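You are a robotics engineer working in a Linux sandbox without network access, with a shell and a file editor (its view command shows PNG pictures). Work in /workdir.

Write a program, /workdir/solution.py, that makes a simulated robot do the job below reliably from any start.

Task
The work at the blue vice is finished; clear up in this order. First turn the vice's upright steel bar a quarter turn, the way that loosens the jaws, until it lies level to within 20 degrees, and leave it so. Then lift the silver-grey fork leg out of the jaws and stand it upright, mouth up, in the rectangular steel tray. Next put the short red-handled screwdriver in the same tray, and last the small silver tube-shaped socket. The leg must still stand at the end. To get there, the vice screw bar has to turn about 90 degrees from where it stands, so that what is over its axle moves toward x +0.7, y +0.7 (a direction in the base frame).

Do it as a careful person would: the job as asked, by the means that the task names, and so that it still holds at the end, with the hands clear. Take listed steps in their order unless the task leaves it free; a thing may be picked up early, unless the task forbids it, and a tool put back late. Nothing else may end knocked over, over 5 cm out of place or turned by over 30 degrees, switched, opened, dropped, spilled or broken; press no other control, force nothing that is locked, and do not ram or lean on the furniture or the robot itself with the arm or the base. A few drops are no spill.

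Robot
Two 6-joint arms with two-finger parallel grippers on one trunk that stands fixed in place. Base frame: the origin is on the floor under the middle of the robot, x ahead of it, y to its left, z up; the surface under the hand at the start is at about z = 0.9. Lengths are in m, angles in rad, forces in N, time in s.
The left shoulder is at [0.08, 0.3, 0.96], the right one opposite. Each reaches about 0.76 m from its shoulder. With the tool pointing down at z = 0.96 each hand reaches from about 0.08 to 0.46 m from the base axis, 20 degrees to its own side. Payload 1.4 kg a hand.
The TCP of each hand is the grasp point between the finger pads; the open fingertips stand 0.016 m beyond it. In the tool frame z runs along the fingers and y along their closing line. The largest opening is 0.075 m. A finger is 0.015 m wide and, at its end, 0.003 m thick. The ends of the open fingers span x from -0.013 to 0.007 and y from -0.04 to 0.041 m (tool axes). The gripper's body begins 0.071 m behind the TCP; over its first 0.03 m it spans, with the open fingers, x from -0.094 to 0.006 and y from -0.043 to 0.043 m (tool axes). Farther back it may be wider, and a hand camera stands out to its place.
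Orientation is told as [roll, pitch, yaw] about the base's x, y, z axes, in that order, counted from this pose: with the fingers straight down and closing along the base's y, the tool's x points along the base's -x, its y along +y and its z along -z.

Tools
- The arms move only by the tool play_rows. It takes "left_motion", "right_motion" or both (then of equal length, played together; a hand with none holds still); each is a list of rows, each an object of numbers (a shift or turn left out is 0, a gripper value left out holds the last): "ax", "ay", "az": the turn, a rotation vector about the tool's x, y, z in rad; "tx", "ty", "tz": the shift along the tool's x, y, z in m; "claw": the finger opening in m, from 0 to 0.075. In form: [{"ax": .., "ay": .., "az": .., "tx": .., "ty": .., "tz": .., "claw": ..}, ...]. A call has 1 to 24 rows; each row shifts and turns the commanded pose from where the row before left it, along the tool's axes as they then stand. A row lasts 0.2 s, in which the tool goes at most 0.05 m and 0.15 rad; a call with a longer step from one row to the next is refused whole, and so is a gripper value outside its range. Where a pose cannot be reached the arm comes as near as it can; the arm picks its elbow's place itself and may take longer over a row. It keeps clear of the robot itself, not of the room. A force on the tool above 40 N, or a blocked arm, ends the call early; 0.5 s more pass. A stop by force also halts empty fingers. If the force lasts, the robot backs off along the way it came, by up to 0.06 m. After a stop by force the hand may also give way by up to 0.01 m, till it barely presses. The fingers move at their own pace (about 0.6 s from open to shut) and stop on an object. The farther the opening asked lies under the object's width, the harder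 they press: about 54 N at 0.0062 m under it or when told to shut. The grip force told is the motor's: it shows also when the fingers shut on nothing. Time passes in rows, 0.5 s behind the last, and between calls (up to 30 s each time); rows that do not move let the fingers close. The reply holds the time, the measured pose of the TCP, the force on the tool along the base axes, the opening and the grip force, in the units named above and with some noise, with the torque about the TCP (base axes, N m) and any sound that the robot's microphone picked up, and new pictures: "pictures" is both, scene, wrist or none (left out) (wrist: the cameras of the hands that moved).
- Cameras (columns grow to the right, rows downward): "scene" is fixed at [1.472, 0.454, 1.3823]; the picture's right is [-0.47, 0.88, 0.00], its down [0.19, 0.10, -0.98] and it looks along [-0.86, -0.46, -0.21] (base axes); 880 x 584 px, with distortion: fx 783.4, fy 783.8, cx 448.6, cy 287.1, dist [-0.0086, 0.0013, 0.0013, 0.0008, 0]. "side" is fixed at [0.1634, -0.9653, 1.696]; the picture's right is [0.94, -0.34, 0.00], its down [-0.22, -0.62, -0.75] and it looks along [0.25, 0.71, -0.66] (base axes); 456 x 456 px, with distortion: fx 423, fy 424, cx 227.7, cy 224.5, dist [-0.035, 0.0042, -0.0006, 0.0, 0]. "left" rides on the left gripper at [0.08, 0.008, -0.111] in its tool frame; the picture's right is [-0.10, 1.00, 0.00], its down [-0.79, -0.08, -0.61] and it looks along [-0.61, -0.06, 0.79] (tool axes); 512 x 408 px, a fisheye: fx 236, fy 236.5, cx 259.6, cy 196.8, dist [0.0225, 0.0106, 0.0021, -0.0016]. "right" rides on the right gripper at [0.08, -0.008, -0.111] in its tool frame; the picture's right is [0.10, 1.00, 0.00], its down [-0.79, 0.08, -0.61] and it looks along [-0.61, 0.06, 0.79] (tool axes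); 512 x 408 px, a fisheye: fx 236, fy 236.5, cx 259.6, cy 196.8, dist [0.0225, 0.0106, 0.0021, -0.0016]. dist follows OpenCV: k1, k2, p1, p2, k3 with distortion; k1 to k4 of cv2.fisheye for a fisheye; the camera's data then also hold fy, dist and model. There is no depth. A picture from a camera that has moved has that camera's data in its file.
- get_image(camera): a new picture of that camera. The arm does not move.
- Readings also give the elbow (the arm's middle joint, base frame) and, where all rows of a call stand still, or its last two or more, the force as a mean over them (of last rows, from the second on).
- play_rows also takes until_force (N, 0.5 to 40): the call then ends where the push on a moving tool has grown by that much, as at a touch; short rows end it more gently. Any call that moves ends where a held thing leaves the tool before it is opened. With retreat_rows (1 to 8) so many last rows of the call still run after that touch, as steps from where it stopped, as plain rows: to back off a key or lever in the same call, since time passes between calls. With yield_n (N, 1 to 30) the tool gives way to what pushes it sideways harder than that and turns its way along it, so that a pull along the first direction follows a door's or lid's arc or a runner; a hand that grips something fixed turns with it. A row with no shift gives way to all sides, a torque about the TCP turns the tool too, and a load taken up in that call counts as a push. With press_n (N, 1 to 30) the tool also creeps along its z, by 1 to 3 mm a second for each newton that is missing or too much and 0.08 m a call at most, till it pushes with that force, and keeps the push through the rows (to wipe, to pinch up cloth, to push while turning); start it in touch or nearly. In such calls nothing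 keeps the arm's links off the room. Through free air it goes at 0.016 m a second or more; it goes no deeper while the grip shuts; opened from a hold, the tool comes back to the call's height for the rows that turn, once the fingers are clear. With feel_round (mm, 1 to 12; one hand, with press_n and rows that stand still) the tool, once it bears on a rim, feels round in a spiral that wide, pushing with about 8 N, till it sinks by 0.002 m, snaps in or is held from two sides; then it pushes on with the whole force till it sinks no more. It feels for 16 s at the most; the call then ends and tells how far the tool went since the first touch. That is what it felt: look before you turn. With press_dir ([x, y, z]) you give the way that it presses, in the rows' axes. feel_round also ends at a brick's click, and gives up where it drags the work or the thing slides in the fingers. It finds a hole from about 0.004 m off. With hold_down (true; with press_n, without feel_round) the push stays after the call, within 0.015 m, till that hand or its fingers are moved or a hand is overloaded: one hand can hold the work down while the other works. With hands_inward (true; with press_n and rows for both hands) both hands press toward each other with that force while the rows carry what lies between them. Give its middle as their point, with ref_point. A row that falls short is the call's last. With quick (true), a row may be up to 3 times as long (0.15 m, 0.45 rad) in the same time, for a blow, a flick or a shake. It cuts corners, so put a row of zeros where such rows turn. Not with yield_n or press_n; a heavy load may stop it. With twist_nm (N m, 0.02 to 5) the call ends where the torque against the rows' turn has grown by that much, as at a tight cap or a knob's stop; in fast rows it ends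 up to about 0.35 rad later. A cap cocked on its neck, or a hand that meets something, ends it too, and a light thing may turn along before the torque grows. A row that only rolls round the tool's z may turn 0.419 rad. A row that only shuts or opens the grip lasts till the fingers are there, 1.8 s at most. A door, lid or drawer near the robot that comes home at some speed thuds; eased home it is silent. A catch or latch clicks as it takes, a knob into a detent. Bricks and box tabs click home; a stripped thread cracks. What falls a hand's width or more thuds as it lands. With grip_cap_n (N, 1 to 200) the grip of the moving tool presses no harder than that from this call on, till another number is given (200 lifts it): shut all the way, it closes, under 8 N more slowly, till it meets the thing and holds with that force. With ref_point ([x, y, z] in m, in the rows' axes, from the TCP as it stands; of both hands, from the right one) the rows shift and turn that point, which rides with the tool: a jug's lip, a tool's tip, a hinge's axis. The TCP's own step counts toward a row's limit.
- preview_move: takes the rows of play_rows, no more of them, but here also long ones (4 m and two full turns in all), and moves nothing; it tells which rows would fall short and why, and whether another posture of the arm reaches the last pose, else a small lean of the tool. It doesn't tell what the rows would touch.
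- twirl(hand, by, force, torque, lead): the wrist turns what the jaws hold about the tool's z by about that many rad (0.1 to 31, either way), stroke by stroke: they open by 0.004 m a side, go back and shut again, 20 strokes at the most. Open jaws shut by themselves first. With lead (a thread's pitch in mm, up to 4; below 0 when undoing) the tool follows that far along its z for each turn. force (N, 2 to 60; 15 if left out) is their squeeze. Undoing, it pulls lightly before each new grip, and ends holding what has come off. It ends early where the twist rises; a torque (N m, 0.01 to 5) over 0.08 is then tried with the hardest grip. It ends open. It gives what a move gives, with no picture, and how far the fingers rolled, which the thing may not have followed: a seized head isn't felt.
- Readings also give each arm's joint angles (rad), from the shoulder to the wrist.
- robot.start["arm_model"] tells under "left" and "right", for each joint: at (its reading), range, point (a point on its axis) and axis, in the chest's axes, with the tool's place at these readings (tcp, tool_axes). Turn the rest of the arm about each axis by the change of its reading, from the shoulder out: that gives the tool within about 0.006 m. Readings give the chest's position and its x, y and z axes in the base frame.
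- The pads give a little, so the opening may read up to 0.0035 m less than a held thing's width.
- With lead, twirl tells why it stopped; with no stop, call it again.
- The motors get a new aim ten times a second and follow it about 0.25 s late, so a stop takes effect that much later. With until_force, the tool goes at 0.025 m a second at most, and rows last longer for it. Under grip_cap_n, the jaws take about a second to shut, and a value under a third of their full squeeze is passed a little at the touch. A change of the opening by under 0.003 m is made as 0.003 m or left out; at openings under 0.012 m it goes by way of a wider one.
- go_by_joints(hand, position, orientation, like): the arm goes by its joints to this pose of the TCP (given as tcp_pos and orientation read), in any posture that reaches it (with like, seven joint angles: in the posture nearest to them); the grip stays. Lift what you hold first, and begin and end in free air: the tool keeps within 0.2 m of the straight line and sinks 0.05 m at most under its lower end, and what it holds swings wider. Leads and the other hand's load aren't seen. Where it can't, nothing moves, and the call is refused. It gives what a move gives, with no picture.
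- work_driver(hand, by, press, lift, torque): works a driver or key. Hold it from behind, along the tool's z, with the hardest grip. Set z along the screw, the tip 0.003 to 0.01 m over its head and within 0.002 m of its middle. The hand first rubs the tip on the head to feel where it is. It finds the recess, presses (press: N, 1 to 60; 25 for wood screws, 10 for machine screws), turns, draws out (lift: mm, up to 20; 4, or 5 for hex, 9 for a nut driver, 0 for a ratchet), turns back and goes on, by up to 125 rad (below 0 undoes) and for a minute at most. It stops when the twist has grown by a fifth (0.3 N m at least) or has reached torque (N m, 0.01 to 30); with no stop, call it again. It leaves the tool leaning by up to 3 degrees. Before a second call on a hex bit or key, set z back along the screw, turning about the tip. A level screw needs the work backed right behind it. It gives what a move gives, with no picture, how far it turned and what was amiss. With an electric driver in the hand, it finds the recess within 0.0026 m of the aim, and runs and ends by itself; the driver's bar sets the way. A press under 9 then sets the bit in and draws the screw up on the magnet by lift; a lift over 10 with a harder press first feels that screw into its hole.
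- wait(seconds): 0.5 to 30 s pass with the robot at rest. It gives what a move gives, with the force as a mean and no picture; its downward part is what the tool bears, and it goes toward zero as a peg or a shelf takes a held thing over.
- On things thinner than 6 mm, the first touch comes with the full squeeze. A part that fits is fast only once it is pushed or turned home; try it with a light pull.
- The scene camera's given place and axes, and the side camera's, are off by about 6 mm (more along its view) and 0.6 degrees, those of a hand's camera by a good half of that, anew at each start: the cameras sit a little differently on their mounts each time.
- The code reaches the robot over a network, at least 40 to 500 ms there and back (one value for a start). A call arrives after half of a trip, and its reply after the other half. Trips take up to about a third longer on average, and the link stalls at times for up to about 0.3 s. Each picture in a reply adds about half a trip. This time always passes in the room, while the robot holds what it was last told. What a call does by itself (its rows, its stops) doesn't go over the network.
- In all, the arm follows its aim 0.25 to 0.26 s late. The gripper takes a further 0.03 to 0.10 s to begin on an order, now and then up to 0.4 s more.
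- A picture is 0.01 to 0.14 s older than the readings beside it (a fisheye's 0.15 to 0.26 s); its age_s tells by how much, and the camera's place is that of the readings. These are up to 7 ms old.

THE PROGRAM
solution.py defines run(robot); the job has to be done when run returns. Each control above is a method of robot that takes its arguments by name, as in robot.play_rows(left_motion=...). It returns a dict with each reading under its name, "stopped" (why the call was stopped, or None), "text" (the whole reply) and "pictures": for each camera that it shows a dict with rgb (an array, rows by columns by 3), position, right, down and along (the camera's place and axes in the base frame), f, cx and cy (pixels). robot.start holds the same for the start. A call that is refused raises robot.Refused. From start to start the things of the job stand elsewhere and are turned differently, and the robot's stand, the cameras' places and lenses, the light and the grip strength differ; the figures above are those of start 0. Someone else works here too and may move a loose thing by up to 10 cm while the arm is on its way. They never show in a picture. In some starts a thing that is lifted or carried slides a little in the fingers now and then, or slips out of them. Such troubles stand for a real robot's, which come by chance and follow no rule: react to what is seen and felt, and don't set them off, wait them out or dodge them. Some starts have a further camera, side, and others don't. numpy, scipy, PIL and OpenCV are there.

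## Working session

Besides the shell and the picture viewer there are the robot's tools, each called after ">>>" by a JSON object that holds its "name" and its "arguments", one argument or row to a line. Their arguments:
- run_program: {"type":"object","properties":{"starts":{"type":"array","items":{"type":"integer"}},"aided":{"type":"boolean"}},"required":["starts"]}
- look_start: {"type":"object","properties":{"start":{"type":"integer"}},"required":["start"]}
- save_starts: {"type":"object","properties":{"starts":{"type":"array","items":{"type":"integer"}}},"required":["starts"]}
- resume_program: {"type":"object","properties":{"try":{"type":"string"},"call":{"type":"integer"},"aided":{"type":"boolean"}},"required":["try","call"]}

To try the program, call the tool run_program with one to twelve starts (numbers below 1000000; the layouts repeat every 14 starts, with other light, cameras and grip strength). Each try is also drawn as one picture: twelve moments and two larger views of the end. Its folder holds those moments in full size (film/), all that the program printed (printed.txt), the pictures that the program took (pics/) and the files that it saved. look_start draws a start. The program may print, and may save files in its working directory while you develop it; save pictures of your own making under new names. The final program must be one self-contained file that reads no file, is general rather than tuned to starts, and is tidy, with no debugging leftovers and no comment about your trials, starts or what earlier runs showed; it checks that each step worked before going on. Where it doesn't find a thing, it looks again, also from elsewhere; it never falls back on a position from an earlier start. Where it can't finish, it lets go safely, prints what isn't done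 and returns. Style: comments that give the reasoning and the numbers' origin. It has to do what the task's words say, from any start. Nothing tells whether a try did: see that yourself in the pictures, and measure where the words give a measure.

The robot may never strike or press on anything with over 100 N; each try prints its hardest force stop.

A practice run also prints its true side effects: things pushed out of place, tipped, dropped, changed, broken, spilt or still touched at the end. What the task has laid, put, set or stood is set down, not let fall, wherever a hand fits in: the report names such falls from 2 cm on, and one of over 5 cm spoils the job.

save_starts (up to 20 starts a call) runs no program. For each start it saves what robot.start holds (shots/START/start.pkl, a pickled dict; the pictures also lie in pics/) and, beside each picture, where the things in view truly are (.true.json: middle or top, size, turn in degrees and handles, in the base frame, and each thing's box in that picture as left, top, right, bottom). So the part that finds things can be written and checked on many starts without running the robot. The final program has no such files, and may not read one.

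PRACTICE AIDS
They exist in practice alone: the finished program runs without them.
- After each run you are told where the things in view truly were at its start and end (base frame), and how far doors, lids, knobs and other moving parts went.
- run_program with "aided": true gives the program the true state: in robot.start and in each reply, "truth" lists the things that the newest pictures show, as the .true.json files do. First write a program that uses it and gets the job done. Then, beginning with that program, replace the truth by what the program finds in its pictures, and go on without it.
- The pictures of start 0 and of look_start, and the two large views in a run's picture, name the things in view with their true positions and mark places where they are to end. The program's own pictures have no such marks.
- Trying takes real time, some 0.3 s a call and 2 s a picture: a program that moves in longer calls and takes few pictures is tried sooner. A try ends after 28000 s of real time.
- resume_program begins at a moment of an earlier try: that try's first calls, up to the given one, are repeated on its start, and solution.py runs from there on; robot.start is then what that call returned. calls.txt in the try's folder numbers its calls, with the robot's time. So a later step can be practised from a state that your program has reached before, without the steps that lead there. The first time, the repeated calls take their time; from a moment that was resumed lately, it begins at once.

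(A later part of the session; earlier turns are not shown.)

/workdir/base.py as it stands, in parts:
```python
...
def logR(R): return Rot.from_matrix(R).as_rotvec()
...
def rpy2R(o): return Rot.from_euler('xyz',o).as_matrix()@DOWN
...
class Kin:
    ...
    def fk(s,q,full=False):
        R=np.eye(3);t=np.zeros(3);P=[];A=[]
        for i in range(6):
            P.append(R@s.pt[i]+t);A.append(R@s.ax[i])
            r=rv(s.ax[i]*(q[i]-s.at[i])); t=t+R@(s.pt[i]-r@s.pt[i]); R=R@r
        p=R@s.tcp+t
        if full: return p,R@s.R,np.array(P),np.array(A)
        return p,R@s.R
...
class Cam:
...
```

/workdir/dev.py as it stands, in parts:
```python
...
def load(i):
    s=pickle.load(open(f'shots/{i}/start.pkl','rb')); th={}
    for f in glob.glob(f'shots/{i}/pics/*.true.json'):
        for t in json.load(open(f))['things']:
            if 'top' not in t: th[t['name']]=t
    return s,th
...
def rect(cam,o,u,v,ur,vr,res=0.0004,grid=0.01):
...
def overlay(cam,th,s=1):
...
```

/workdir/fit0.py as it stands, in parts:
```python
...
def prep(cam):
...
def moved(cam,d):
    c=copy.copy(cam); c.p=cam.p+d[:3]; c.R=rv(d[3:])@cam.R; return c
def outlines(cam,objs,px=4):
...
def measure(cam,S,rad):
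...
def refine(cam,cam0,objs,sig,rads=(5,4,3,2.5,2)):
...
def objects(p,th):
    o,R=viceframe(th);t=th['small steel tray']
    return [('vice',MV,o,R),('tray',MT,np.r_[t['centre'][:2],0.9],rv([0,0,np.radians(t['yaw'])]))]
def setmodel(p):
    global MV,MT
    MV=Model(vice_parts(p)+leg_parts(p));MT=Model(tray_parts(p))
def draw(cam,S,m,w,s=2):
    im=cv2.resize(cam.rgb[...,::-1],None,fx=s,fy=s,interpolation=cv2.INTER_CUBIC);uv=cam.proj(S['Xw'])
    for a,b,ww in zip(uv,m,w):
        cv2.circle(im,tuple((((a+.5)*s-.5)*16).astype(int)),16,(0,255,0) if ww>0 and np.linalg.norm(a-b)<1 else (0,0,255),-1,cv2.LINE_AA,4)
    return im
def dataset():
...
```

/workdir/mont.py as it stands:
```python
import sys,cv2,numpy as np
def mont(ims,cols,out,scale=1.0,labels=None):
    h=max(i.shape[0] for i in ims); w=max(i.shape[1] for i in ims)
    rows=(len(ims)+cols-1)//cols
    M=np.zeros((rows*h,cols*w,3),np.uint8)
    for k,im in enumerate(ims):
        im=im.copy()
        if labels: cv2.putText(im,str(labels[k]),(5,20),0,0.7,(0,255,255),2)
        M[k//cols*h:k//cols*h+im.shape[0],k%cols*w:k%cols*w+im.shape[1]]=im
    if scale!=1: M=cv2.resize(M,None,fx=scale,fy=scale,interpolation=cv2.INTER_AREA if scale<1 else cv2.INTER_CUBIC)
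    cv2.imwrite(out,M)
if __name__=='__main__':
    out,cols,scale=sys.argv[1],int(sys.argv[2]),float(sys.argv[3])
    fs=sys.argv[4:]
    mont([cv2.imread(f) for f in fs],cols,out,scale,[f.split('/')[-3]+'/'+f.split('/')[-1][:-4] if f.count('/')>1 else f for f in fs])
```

```bash
cd /workdir; cat > errfit2.py <<'E'
from fit0 import *
D=dataset();p,O=pickle.load(open('tmp/opt.pkl','rb'))
for d,o in zip(D,O): d.update(o)
def sk(v): return np.array([[0,-v[2],v[1]],[v[2],0,-v[0]],[-v[1],v[0],0]])
G={}
for i in (1,3,0,9,12,6):
  for side in('left','right'):
    A=[];prev=None
    for d in D[40:]:
        if d['start']==i and d['cam']==side:
            r=d['read'];q=np.array(r[side+'_joint angles'])[J];k=Kin(d['st'],side);c=Cam(d['pic'])
            pt,R,P,Ax=k.fk(q,True);Jm=np.r_[np.cross(Ax,c.p-P).T,Ax.T]
            F=np.array(r[side+'_force']);M=np.array(r[side+'_moment']);tau=np.cross(Ax,pt-P)@F+Ax@M
            mv=np.sign(q-prev) if prev is not None else np.zeros(6);prev=q
            if d['c'] is not None and d['q']>0.72 and d['nt']>40:
                com=[(P[1]+P[2])/2,(P[2]+P[3])/2,P[4],P[5]+R[:,2]*0.02];ms=[1.5,1.0,0.5,1.0];first=[1,2,3,5]
                g=np.array([sum(m*np.cross(x-P[j],[0,0,-9.8])@Ax[j] for x,m,f in zip(com,ms,first) if f>=j) for j in range(6)])
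                A.append(dict(e=d['c'],C=d['C']+np.diag([.001]*3+[.002]*3)**2,J=Jm,R=R,q=q,g=g,mv=mv,tau=tau,nv=d['nv']))
    G[i,side]=A
def design(a,kind):
    cols=[a['J'],np.kron(np.eye(2),a['R'])];sg=[0.025]*6+[.003]*3+[.005]*3
    if 'g' in kind: cols.append(a['J']*a['g']);sg+=[.003,.003,.003,.01,.01,.03]
    if 's' in kind: cols.append(a['J']*np.tanh(a['g']/0.03));sg+=[.01]*6
    if 'm' in kind: cols.append(a['J']*a['mv']);sg+=[.01]*6
    if 'q' in kind: cols.append(a['J']*(a['q']-[0,.3,1.4,.6,1.57,0]));sg+=[.03]*6
    if 'e' in kind: cols+= [a['J']*np.sin(a['q']),a['J']*np.cos(a['q'])];sg+=[.02]*12
    return np.concatenate(cols,1),np.array(sg)
if __name__=='__main__':
  for kind in('','g','s','m','q','e','gs','gq','gsq','gsmq'):
    res=[]
    for key,A in G.items():
        for j in range(len(A)):
            H=np.diag(1/design(A[0],kind)[1]**2);b=0
            for m,a in enumerate(A):
                if m!=j: X=design(a,kind)[0];W=np.linalg.inv(a['C']);H=H+X.T@W@X;b=b+X.T@W@a['e']
            if A[j]['nv']>100:
                e=A[j]['e']-design(A[j],kind)[0]@np.linalg.solve(H,b);res.append(np.r_[e[:3]*1000,np.degrees(e[3:]@A[j]['R'])])
    print(kind.ljust(5),(1.48*np.median(np.abs(res),0)).round(2),np.std(res,0).round(2),len(res))
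  for key in [(3,'left'),(3,'right'),(1,'left'),(12,'left')]:
    print(key)
    for a in G[key]:
        if a['nv']>100: print(np.degrees(np.linalg.solve(a['J'],a['e'])).round(1),a['q'].round(1),a['g'][3:].round(2),a['mv'])
E
python3 errfit2.py
```

```text
      [1.92 2.76 2.03 0.3  0.25 0.3 ] [2.35 3.63 3.41 0.42 0.48 0.36] 89
g     [2.05 3.1  2.43 0.34 0.29 0.32] [2.2  3.33 3.36 0.4  0.49 0.37] 89
s     [1.86 3.04 2.21 0.32 0.27 0.3 ] [2.37 3.65 3.46 0.44 0.5  0.37] 89
m     [2.1  2.75 2.45 0.33 0.24 0.33] [2.46 3.09 3.7  0.43 0.51 0.39] 89
q     [1.77 2.83 2.57 0.37 0.34 0.38] [2.29 2.8  3.54 0.42 0.54 0.39] 89
e     [1.48 2.63 2.15 0.36 0.34 0.35] [2.28 2.82 3.23 0.42 0.42 0.42] 89
gs    [2.11 3.06 2.42 0.35 0.3  0.33] [2.22 3.34 3.38 0.43 0.5  0.38] 89
gq    [1.95 2.77 2.52 0.36 0.35 0.36] [2.34 2.81 3.46 0.42 0.51 0.39] 89
gsq   [1.93 2.73 2.57 0.37 0.34 0.36] [2.37 2.83 3.48 0.46 0.51 0.39] 89
gsmq  [1.78 2.96 2.47 0.38 0.44 0.35] [2.58 2.95 3.59 0.5  0.58 0.42] 89
(3, 'left')
[ 2.7 -1.9  0.3 -2.6  4.6  0.7] [ 0.7 -0.2  1.9  0.5  1.8 -0.1] [ 1.41 -0.07  0.  ] [0. 0. 0. 0. 0. 0.]
[ 1.7 -2.4 -0.6 -1.6  3.3  0.4] [ 0.3 -0.7  1.9  0.9  1.5  0.4] [1.43 0.03 0.  ] [-1. -1. -1.  1. -1.  1.]
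[ 1.6 -3.3  3.2 -4.8  3.2  0.7] [0.3 0.1 1.2 1.3 1.5 0. ] [0.99 0.01 0.  ] [-1. -1.  1.  1. -1. -1.]
[ 0.  -2.5  1.  -3.   2.   0.1] [-0.5 -0.2  2.   1.4  0.4 -1.2] [0.1  0.49 0.  ] [-1. -1.  1.  1. -1. -1.]
[ 3.  -2.2  0.3 -2.2  4.8  0.6] [ 0.6 -0.4  2.2  0.4  1.6  0.4] [ 1.44 -0.02  0.  ] [ 1. -1.  1. -1.  1.  1.]
[ 2.5 -2.3  0.4 -2.4  4.6  0.3] [ 0.6 -0.3  2.2  0.1  1.5  0.1] [1.52 0.03 0.  ] [ 1. -1.  1. -1.  1.  1.]
[ 2.4 -2.8  2.  -3.5  4.3 -0.3] [ 0.8 -0.1  1.7  0.4  2.1  0.5] [ 1.49 -0.11  0.  ] [ 1.  1. -1.  1.  1.  1.]
(3, 'right')
[ 1.9  2.  -0.9  3.2  2.1  1.7] [-0.2 -0.2  1.9  0.4  1.5 -0.5] [ 1.46  0.02 -0.  ] [-1. -1.  1. -1.  1. -1.]
[-0.5  3.7 -2.1  3.5 -0.2 -0.4] [ 0.3 -0.   1.6  0.5  1.1 -0.5] [ 1.42  0.14 -0.  ] [ 1.  1. -1.  1. -1. -1.]
[-1.4  2.9 -1.8  3.6  0.1 -0.8] [0.6 0.4 1.2 1.1 1.7 0.5] [ 0.84 -0.06  0.  ] [ 1. -1.  1. -1. -1.  1.]
[ 0.6  3.2 -1.   2.6  0.9  0.2] [ 0.3 -0.3  1.8  0.7  1.5  0. ] [1.46 0.03 0.  ] [-1. -1.  1. -1. -1. -1.]
[ 0.5  5.2 -6.3  6.3  0.5  0.2] [ 0.1  0.4  1.1  0.8  1.3 -0.6] [ 1.38  0.08 -0.  ] [-1.  1. -1.  1. -1. -1.]
[-0.3  5.1 -5.2  5.1 -0.3 -0. ] [ 0.2  0.3  1.2  0.7  1.4 -0.2] [ 1.4   0.06 -0.  ] [ 1. -1.  1. -1.  1.  1.]
[ 0.7  5.1 -6.2  5.8  0.4  0.5] [-0.   0.3  1.   0.8  1.1 -0.4] [ 1.47  0.12 -0.  ] [-1.  1. -1.  1. -1. -1.]
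[-0.7  7.8 -9.2  9.3 -0.6 -0.4] [ 0.4  0.8  0.6  0.8  1.3 -0.3] [ 1.47  0.07 -0.  ] [ 1.  1. -1. -1.  1.  1.]
[ 1.5  2.2 -1.9  3.8  1.7  1.5] [-0.3 -0.1  1.7  0.5  1.1 -0.8] [ 1.42  0.14 -0.  ] [-1. -1.  1. -1. -1. -1.]
(1, 'left')
[-0.4  1.4 -1.2  1.8  0.9  0.5] [0.5 0.3 1.1 1.3 1.8 0.8] [ 0.99 -0.1  -0.  ] [-1.  1. -1.  1.  1.  1.]
[ 0.4  2.5 -1.5  1.5  0.5  1.9] [-0.3 -0.2  1.6  1.3  0.9 -0.8] [ 0.82  0.3  -0.  ] [-1.  1. -1.  1. -1. -1.]
[-1.2  0.2 -0.4  1.1 -0.6 -0.3] [1.  0.4 1.3 0.4 2.5 1. ] [ 1.26 -0.25 -0.  ] [ 1.  1.  1. -1.  1.  1.]
[-1.2  3.2 -1.5  1.6 -0.6  1. ] [-0.4 -1.   2.2  1.   0.9 -0.6] [ 1.38  0.18 -0.  ] [-1. -1.  1. -1. -1. -1.]
[-1.   0.4  0.7  0.6  1.   0.1] [0.8 0.1 1.4 1.2 1.8 0. ] [ 0.91 -0.12 -0.  ] [ 1.  1. -1.  1.  1.  1.]
[-0.9  1.8 -2.2  2.5 -0.   0.7] [0.6 0.4 1.1 1.  1.9 0.2] [ 1.17 -0.13 -0.  ] [-1.  1. -1. -1.  1.  1.]
[-0.7  2.  -0.9  1.5 -0.8  1.6] [-0.1 -0.4  1.8  0.8  1.4  0. ] [ 1.44  0.06 -0.  ] [-1. -1. -1.  1.  1.  1.]
[-2.2 -0.2  1.  -1.  -0.5 -1.5] [ 1.  -0.6  1.9  1.   2.4  0.2] [ 1.17 -0.29 -0.  ] [ 1. -1.  1.  1.  1.  1.]
(12, 'left')
[-0.7 -1.8  1.  -1.7 -1.3 -2.3] [ 0.2 -0.   1.2  1.4  1.5 -0.1] [ 0.98  0.04 -0.  ] [0. 0. 0. 0. 0. 0.]
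[ 1.2 -0.8  0.1 -0.5  0.3 -0.9] [0.9 0.  1.4 1.1 2.  0.6] [ 1.11 -0.19 -0.  ] [ 1.  1.  1. -1.  1.  1.]
[ 0.4 -0.9  0.6 -0.9 -0.3 -1.5] [0.8 0.4 1.1 0.8 2.1 0.7] [ 1.27 -0.18 -0.  ] [ 1. -1.  1.  1.  1.  1.]
[ 0.8 -0.5 -0.4  0.3  0.1 -0.8] [0.9 0.2 1.5 0.6 2.3 0.9] [ 1.2  -0.26 -0.  ] [ 1. -1.  1. -1.  1.  1.]
[ 0.3 -1.4  0.8 -2.4 -0.7 -1.5] [ 0.4  0.1  1.5  1.2  1.3 -0.5] [ 0.7   0.13 -0.  ] [-1. -1.  1.  1. -1. -1.]
[ 1.   0.  -1.7  0.9  0.6 -0.9] [0.8 0.1 1.4 0.7 2.2 0.2] [ 1.35 -0.19 -0.  ] [ 1. -1. -1. -1.  1.  1.]
[ 0.5 -1.3  1.4 -1.5 -0.3 -1.5] [0.8 0.5 0.9 1.  2.  0.9] [ 1.14 -0.17 -0.  ] [-1.  1. -1.  1. -1.  1.]
[ 2.   0.1 -0.4  0.   1.4 -0.2] [ 1.2 -0.1  1.7  0.8  2.5  0.2] [ 1.12 -0.31 -0.  ] [ 1. -1.  1. -1.  1.  1.]
[ 1.8 -0.8  0.8 -1.8  1.4 -2.2] [ 0.9 -0.1  1.7  0.6  1.8  0.5] [ 1.46 -0.06 -0.  ] [-1. -1. -1. -1. -1.  1.]
```

```bash
cd /workdir; cat > errfit3.py <<'E'
from errfit2 import *
def design2(a,kind):
    X,sg=design(a,kind);cols=[X];sg=list(sg)
    if 'b' in kind: cols.append(np.eye(6)[:,:3]);sg+=[.012]*3
    if 't' in kind: cols.append(np.r_[a['R'],np.zeros((3,3))]);sg+=[.012]*3
    return np.concatenate(cols,1),np.array(sg)
for kind in('','b','t','bt','bg','bs','bm','bq','be'):
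    res=[];sol={}
    for key,A in G.items():
        for j in range(-1,len(A)):
            H=np.diag(1/design2(A[0],kind)[1]**2);b=0
            for m,a in enumerate(A):
                if m!=j: X=design2(a,kind)[0];W=np.linalg.inv(a['C']);H=H+X.T@W@X;b=b+X.T@W@a['e']
            if j<0: sol[key]=np.linalg.solve(H,b)
            elif A[j]['nv']>100:
                e=A[j]['e']-design2(A[j],kind)[0]@np.linalg.solve(H,b);res.append(np.r_[e[:3]*1000,np.degrees(e[3:]@A[j]['R'])])
    print(kind.ljust(5),(1.48*np.median(np.abs(res),0)).round(2),np.std(res,0).round(2),len(res))
    if kind=='b':
        for k,x in sol.items(): print('    ',k,np.degrees(x[:6]).round(1),(x[6:9]*1000).round(1),np.degrees(x[9:12]).round(1),(x[12:]*1000).round(1))
E
python3 errfit3.py
```

```text
      [1.92 2.76 2.03 0.3  0.25 0.3 ] [2.35 3.63 3.41 0.42 0.48 0.36] 89
b     [1.61 2.35 2.55 0.26 0.31 0.3 ] [2.28 3.06 3.29 0.38 0.48 0.35] 89
     (1, 'left') [ 0.4  0.4 -0.6  2.9  1.   1.8] [ 1.1 -0.6  0.6] [ 0.1 -0.3 -0.1] [11.   3.9 -0.5]
     (1, 'right') [ 0.5 -0.   0.4 -0.8  1.4  0.2] [ 1.3 -0.4  2.9] [ 0.  -0.7  0. ] [-1.6  1.   2. ]
     (3, 'left') [ 0.4 -0.2 -0.8 -3.1  2.5 -0.7] [-2.2 -1.9 -0.5] [ 0.1 -0.4  0. ] [-12.4  -0.8  -1.8]
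     (3, 'right') [-0.8  4.6 -6.6  8.4 -1.1 -0.6] [-3.2  0.9 -1.3] [ 0.6 -0.7 -0. ] [  6.3   3.3 -14.7]
     (0, 'left') [ 0.7  0.  -0.   0.5  2.5 -0.8] [-2.3 -4.6 -1.3] [ 0.  -0.5  0.1] [-0.7 -3.8 -5.1]
     (0, 'right') [ 0.4  0.5 -0.7  1.2  0.7 -1.6] [ 0.9 -2.   1.4] [-0.1 -0.5 -0. ] [ 2.4 -0.5 -0.8]
     (9, 'left') [ 0.3 -0.1  0.5  1.4  0.6 -0.6] [ 4.9  5.1 -0.8] [-0.4 -0.8 -0.1] [ 6.  -0.2 -0.1]
     (9, 'right') [ 0.6  0.6 -0.7 -2.   1.1 -0.7] [ 3.2  1.7 -4.6] [ 0.2 -0.4 -0.1] [-11.7   0.4   0.2]
     (12, 'left') [-0.8 -0.5  1.  -2.6 -1.8 -2.7] [ 0.   3.2 -1.7] [-0.7 -0.3  0. ] [-8.4 -6.1  4.1]
     (12, 'right') [ 0.9  0.3 -1.1  0.9  2.8 -0. ] [ 0.1 -3.3  5.4] [-0.2 -0.7  0.1] [ 1.2  3.2 -3. ]
     (6, 'left') [-0.   0.  -0.7  1.8 -0.  -0.6] [-2.7 -1.3  5.2] [-0.2  0.1  0. ] [ 5.7  0.  -5.3]
     (6, 'right') [-0.2 -0.4  0.2  2.6  0.1  1.5] [-2.7 -0.1 -0.7] [-0.1 -0.   0.1] [ 7.8  2.4 -3.8]
t     [1.83 2.98 2.17 0.31 0.25 0.3 ] [2.37 3.66 3.42 0.42 0.48 0.36] 89
bt    [1.65 2.33 2.54 0.27 0.31 0.3 ] [2.32 3.09 3.32 0.38 0.48 0.35] 89
bg    [1.79 2.26 2.54 0.33 0.25 0.32] [2.18 2.59 3.12 0.37 0.46 0.36] 89
bs    [1.71 2.42 2.54 0.31 0.29 0.28] [2.33 3.05 3.31 0.4  0.49 0.36] 89
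bm    [1.46 2.58 2.62 0.31 0.25 0.31] [1.97 2.57 3.61 0.38 0.49 0.36] 89
bq    [1.86 2.4  2.65 0.38 0.34 0.32] [2.19 2.48 3.19 0.37 0.49 0.38] 89
be    [1.56 2.24 2.6  0.4  0.36 0.39] [2.33 2.48 3.03 0.38 0.36 0.4 ] 89
```

```bash
cd /workdir; python3 - <<'E'
from fit0 import *
D=dataset();p,O=pickle.load(open('tmp/opt.pkl','rb'));setmodel(p);ims=[]
for d,o in zip(D,O): d.update(o)
for d in D[40:]:
    if d['start']==3 and d['cam']=='right' and d['c'] is not None and d['nv']>100:
        c0=Cam(d['pic']);prep(c0);c=moved(c0,d['c']);S=outlines(c,objects(p,d['th']),3);m,n,w=measure(c,S,2)
        c.rgb=overlay(c,{k:v for k,v in d['th'].items() if k in('16 mm socket','red screwdriver')})[...,::-1]
        ims.append(draw(c,S,m,w,1.75)[:520]);print(d['q'],d['c'])
mont([ims[i] for i in(1,4,5,7)],2,'tmp/a.png')
E
```

```text
0.8238636363636364 [-0.0019  0.011  -0.0072  0.0191  0.074  -0.0142]
0.8097982708933718 [ 0.0042 -0.0021 -0.0127 -0.0287  0.0809 -0.0028]
0.7804154302670623 [ 0.0051 -0.0085 -0.0065 -0.0527  0.0648 -0.0121]
0.839572192513369 [ 0.0023  0.0025 -0.0078 -0.0284  0.08   -0.0044]
0.8173652694610778 [ 0.0051  0.0036 -0.0086 -0.0127  0.0893 -0.0005]
0.8189415041782729 [ 0.0065 -0.0004 -0.0097 -0.0106  0.086  -0.0009]
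0.7959866220735786 [ 0.0056  0.0048 -0.0098  0.0061  0.0852  0.0022]
0.7834394904458599 [ 0.0016 -0.0061 -0.0273 -0.0477  0.1277  0.0006]
0.8044280442804428 [-0.0003  0.0088 -0.0077  0.0304  0.0781 -0.0114]
0.6155555555555555 [ 0.0041 -0.0021 -0.0168 -0.0197  0.1002  0.0004]
```

View /workdir/tmp/a.png

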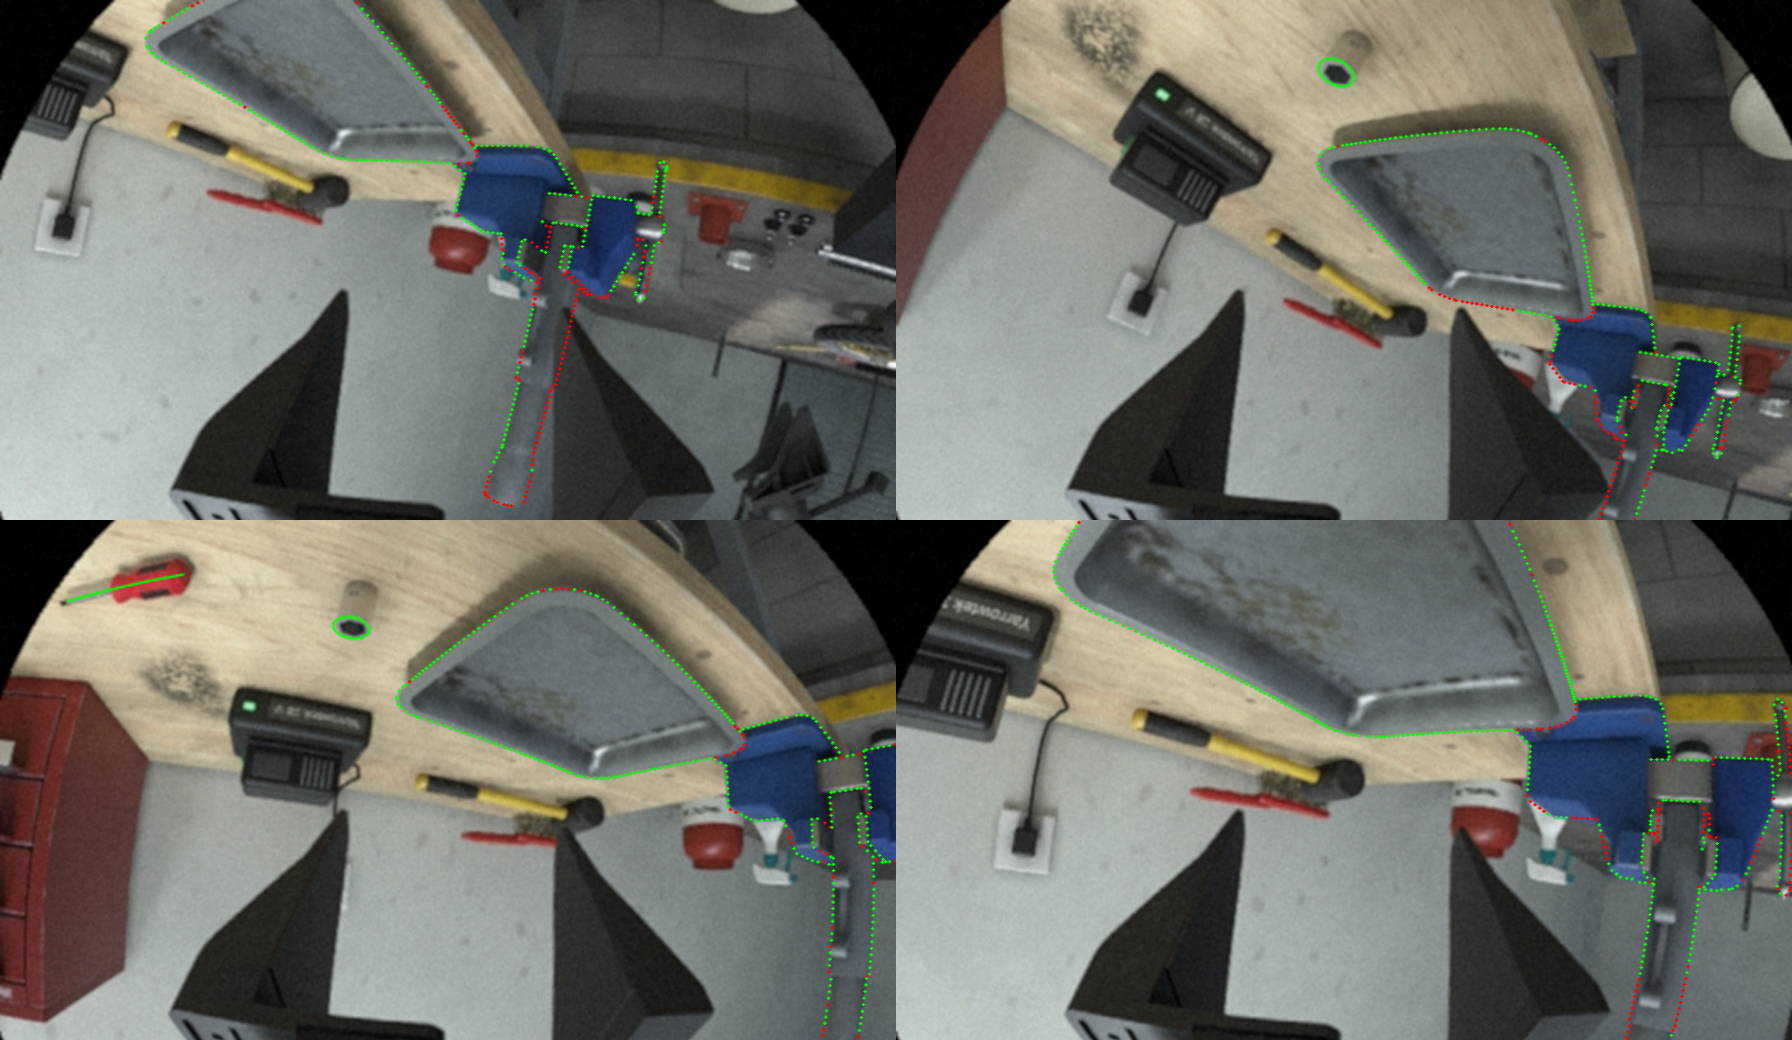

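```bash
cd /workdir; python3 - <<'E'
from fit0 import *
D=dataset();p,O=pickle.load(open('tmp/opt.pkl','rb'));setmodel(p);ims=[]
for d,o in zip(D,O): d.update(o)
k=0
for d in D[40:]:
    if d['start']==3 and d['cam']=='right':
        r=d['read'];c0=Cam(d['pic']);pt=np.array(r['right_tcp_pos']);R=rpy2R(r['right_orientation'])
        print(pt,np.array(r['right_joint angles'])[J].round(2),((c0.p-pt)@R*1000).round(1),None if d['c'] is None else (round(d['q'],2),(d['c'][:3]*1000).round(0),np.degrees(d['c'][3:]).round(1),(np.sqrt(np.diag(d['C']))[:3]*1000).round(1)))
        if d['c'] is not None and d['c'][2]<-0.02:
            prep(c0);objs=objects(p,d['th'])
            for init in (d['c'],np.array([.004,-.002,-.01,-.03,.08,0])):
                c,S,m,n,w,r,C,vis=refine(moved(c0,init),c0,objs,np.array([.01]*3+[.05]*3),(5,4,3,2,2))
                print('   ->',(c.p-c0.p)*1000,np.degrees(logR(c.R@c0.R.T)),((w>0)&(np.abs(r)<1)).sum()/vis.sum())
E
```

```text
[ 0.4262 -0.1886  1.05  ] [ 0.18 -0.09  1.8   0.68  1.19 -0.41] [  79.8   -7.5 -111.6] (np.float64(0.86), array([-4.,  3., -5.]), array([-1.3,  4.6, -1.1]), array([3.6, 2.2, 2.4]))
[ 0.4592 -0.3889  1.0623] [-0.2  -0.15  1.92  0.4   1.49 -0.47] [  80.    -7.7 -111.7] (np.float64(0.82), array([-2., 11., -7.]), array([ 1.1,  4.2, -0.8]), array([5.5, 3.2, 3.5]))
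[ 0.4547 -0.1108  1.1172] [ 0.31 -0.03  1.64  0.53  1.09 -0.52] [  79.9   -7.5 -111.4] (np.float64(0.81), array([  4.,  -2., -13.]), array([-1.6,  4.6, -0.2]), array([1.6, 1.8, 2. ]))
[ 0.4027 -0.3648  0.9968] [-0.15 -0.24  2.12  0.48  1.74  0.38] [  80.1   -7.4 -111.6] (np.float64(0.84), array([ 0.,  1., -2.]), array([1.4, 4.8, 0.1]), array([8.6, 8.6, 4.1]))
[ 0.5914 -0.217   1.0946] [0.32 0.79 0.45 1.18 2.25 0.41] [  78.4   -9.1 -113.6] (np.float64(1.0), array([ -0., -11., -19.]), array([-1.9,  8.4,  0.3]), array([1.2, 2.6, 6.6]))
[ 0.4257 -0.05    1.0024] [0.6  0.44 1.22 1.07 1.7  0.47] [  80.2   -7.8 -112. ] (np.float64(0.78), array([ 5., -8., -7.]), array([-3. ,  3.7, -0.7]), array([2.2, 2.1, 1.5]))
[ 0.3896 -0.1901  1.1305] [ 0.27 -0.32  1.78  0.71  1.46  0.02] [  79.8   -7.5 -111.8] (np.float64(0.84), array([ 2.,  2., -8.]), array([-1.6,  4.6, -0.3]), array([2.6, 2.9, 2.3]))
[ 0.5788 -0.229   1.105 ] [ 0.11  0.39  1.1   0.77  1.34 -0.64] [  79.8   -7.8 -111.7] (np.float64(0.82), array([ 5.,  4., -9.]), array([-0.7,  5.1, -0. ]), array([1.4, 0.6, 1.9]))
[ 0.5626 -0.2016  1.0963] [ 0.15  0.34  1.19  0.71  1.4  -0.17] [  80.6   -7.6 -111.8] (np.float64(0.82), array([  7.,  -0., -10.]), array([-0.6,  4.9, -0.1]), array([1.2, 0.7, 1.7]))
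[ 0.574  -0.2593  1.1828] [-0.04  0.34  0.97  0.76  1.11 -0.39] [  80.2   -7.6 -111.2] (np.float64(0.8), array([  6.,   5., -10.]), array([0.3, 4.9, 0.1]), array([2. , 1.2, 2.5]))
[ 0.6249 -0.0593  1.0945] [ 0.35  0.78  0.59  0.76  1.32 -0.3 ] [  80.8   -7.5 -111.1] (np.float64(0.78), array([  2.,  -6., -27.]), array([-2.7,  7.3,  0. ]), array([0.5, 0.5, 0.7]))
   -> [  1.5254  -6.1241 -27.3418] [-2.7284  7.3071  0.0292] 0.789247311827957
   -> [ 1.0053  6.5835 -6.2147] [-2.2499  6.0575 -0.4101] 0.16478555304740405
[ 0.4846 -0.394   1.1157] [-0.34 -0.06  1.69  0.52  1.09 -0.77] [  80.2   -7.7 -111.6] (np.float64(0.8), array([-0.,  9., -8.]), array([ 1.7,  4.5, -0.7]), array([4.4, 1.9, 3.2]))
[ 0.6139 -0.3535  1.0412] [0.04 0.4  1.48 0.19 2.12 0.39] [  79.5   -7.9 -111.8] None
[ 0.6779 -0.0862  1.028 ] [ 0.21  0.86  0.84  0.34  0.98 -0.33] [  82.8   -5.9 -111.7] (np.float64(0.62), array([  4.,  -2., -17.]), array([-1.1,  5.7,  0. ]), array([0.6, 0.3, 0.4]))
```

```bash
cd /workdir
python3 - <<'E'
from dev import *
ims=[]
for i,side,ax in ((3,'left',0),(17,'left',0),(14,'right',1),(0,'right',1)):
    s,th=load(i);c=Cam(s['pictures']['scene']);p=np.array(s[side+'_tcp_pos']);R=rpy2R(s[side+'_orientation'])
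    print(((c.p-p)@R))
    ims.append(rect(c,p+(R[:,0]*-0.044 if ax else 0),R[:,ax],-R[:,2],(-0.14,0.12),(-0.04,0.30),0.00055))
mont(ims,4,'tmp/a.png')
E
```

```text
[-0.3682  0.4703 -0.5746]
[-0.3345  0.4718 -0.5974]
[ 0.7653 -0.0041 -0.3695]
[-1.23    0.9196 -0.3595]
```

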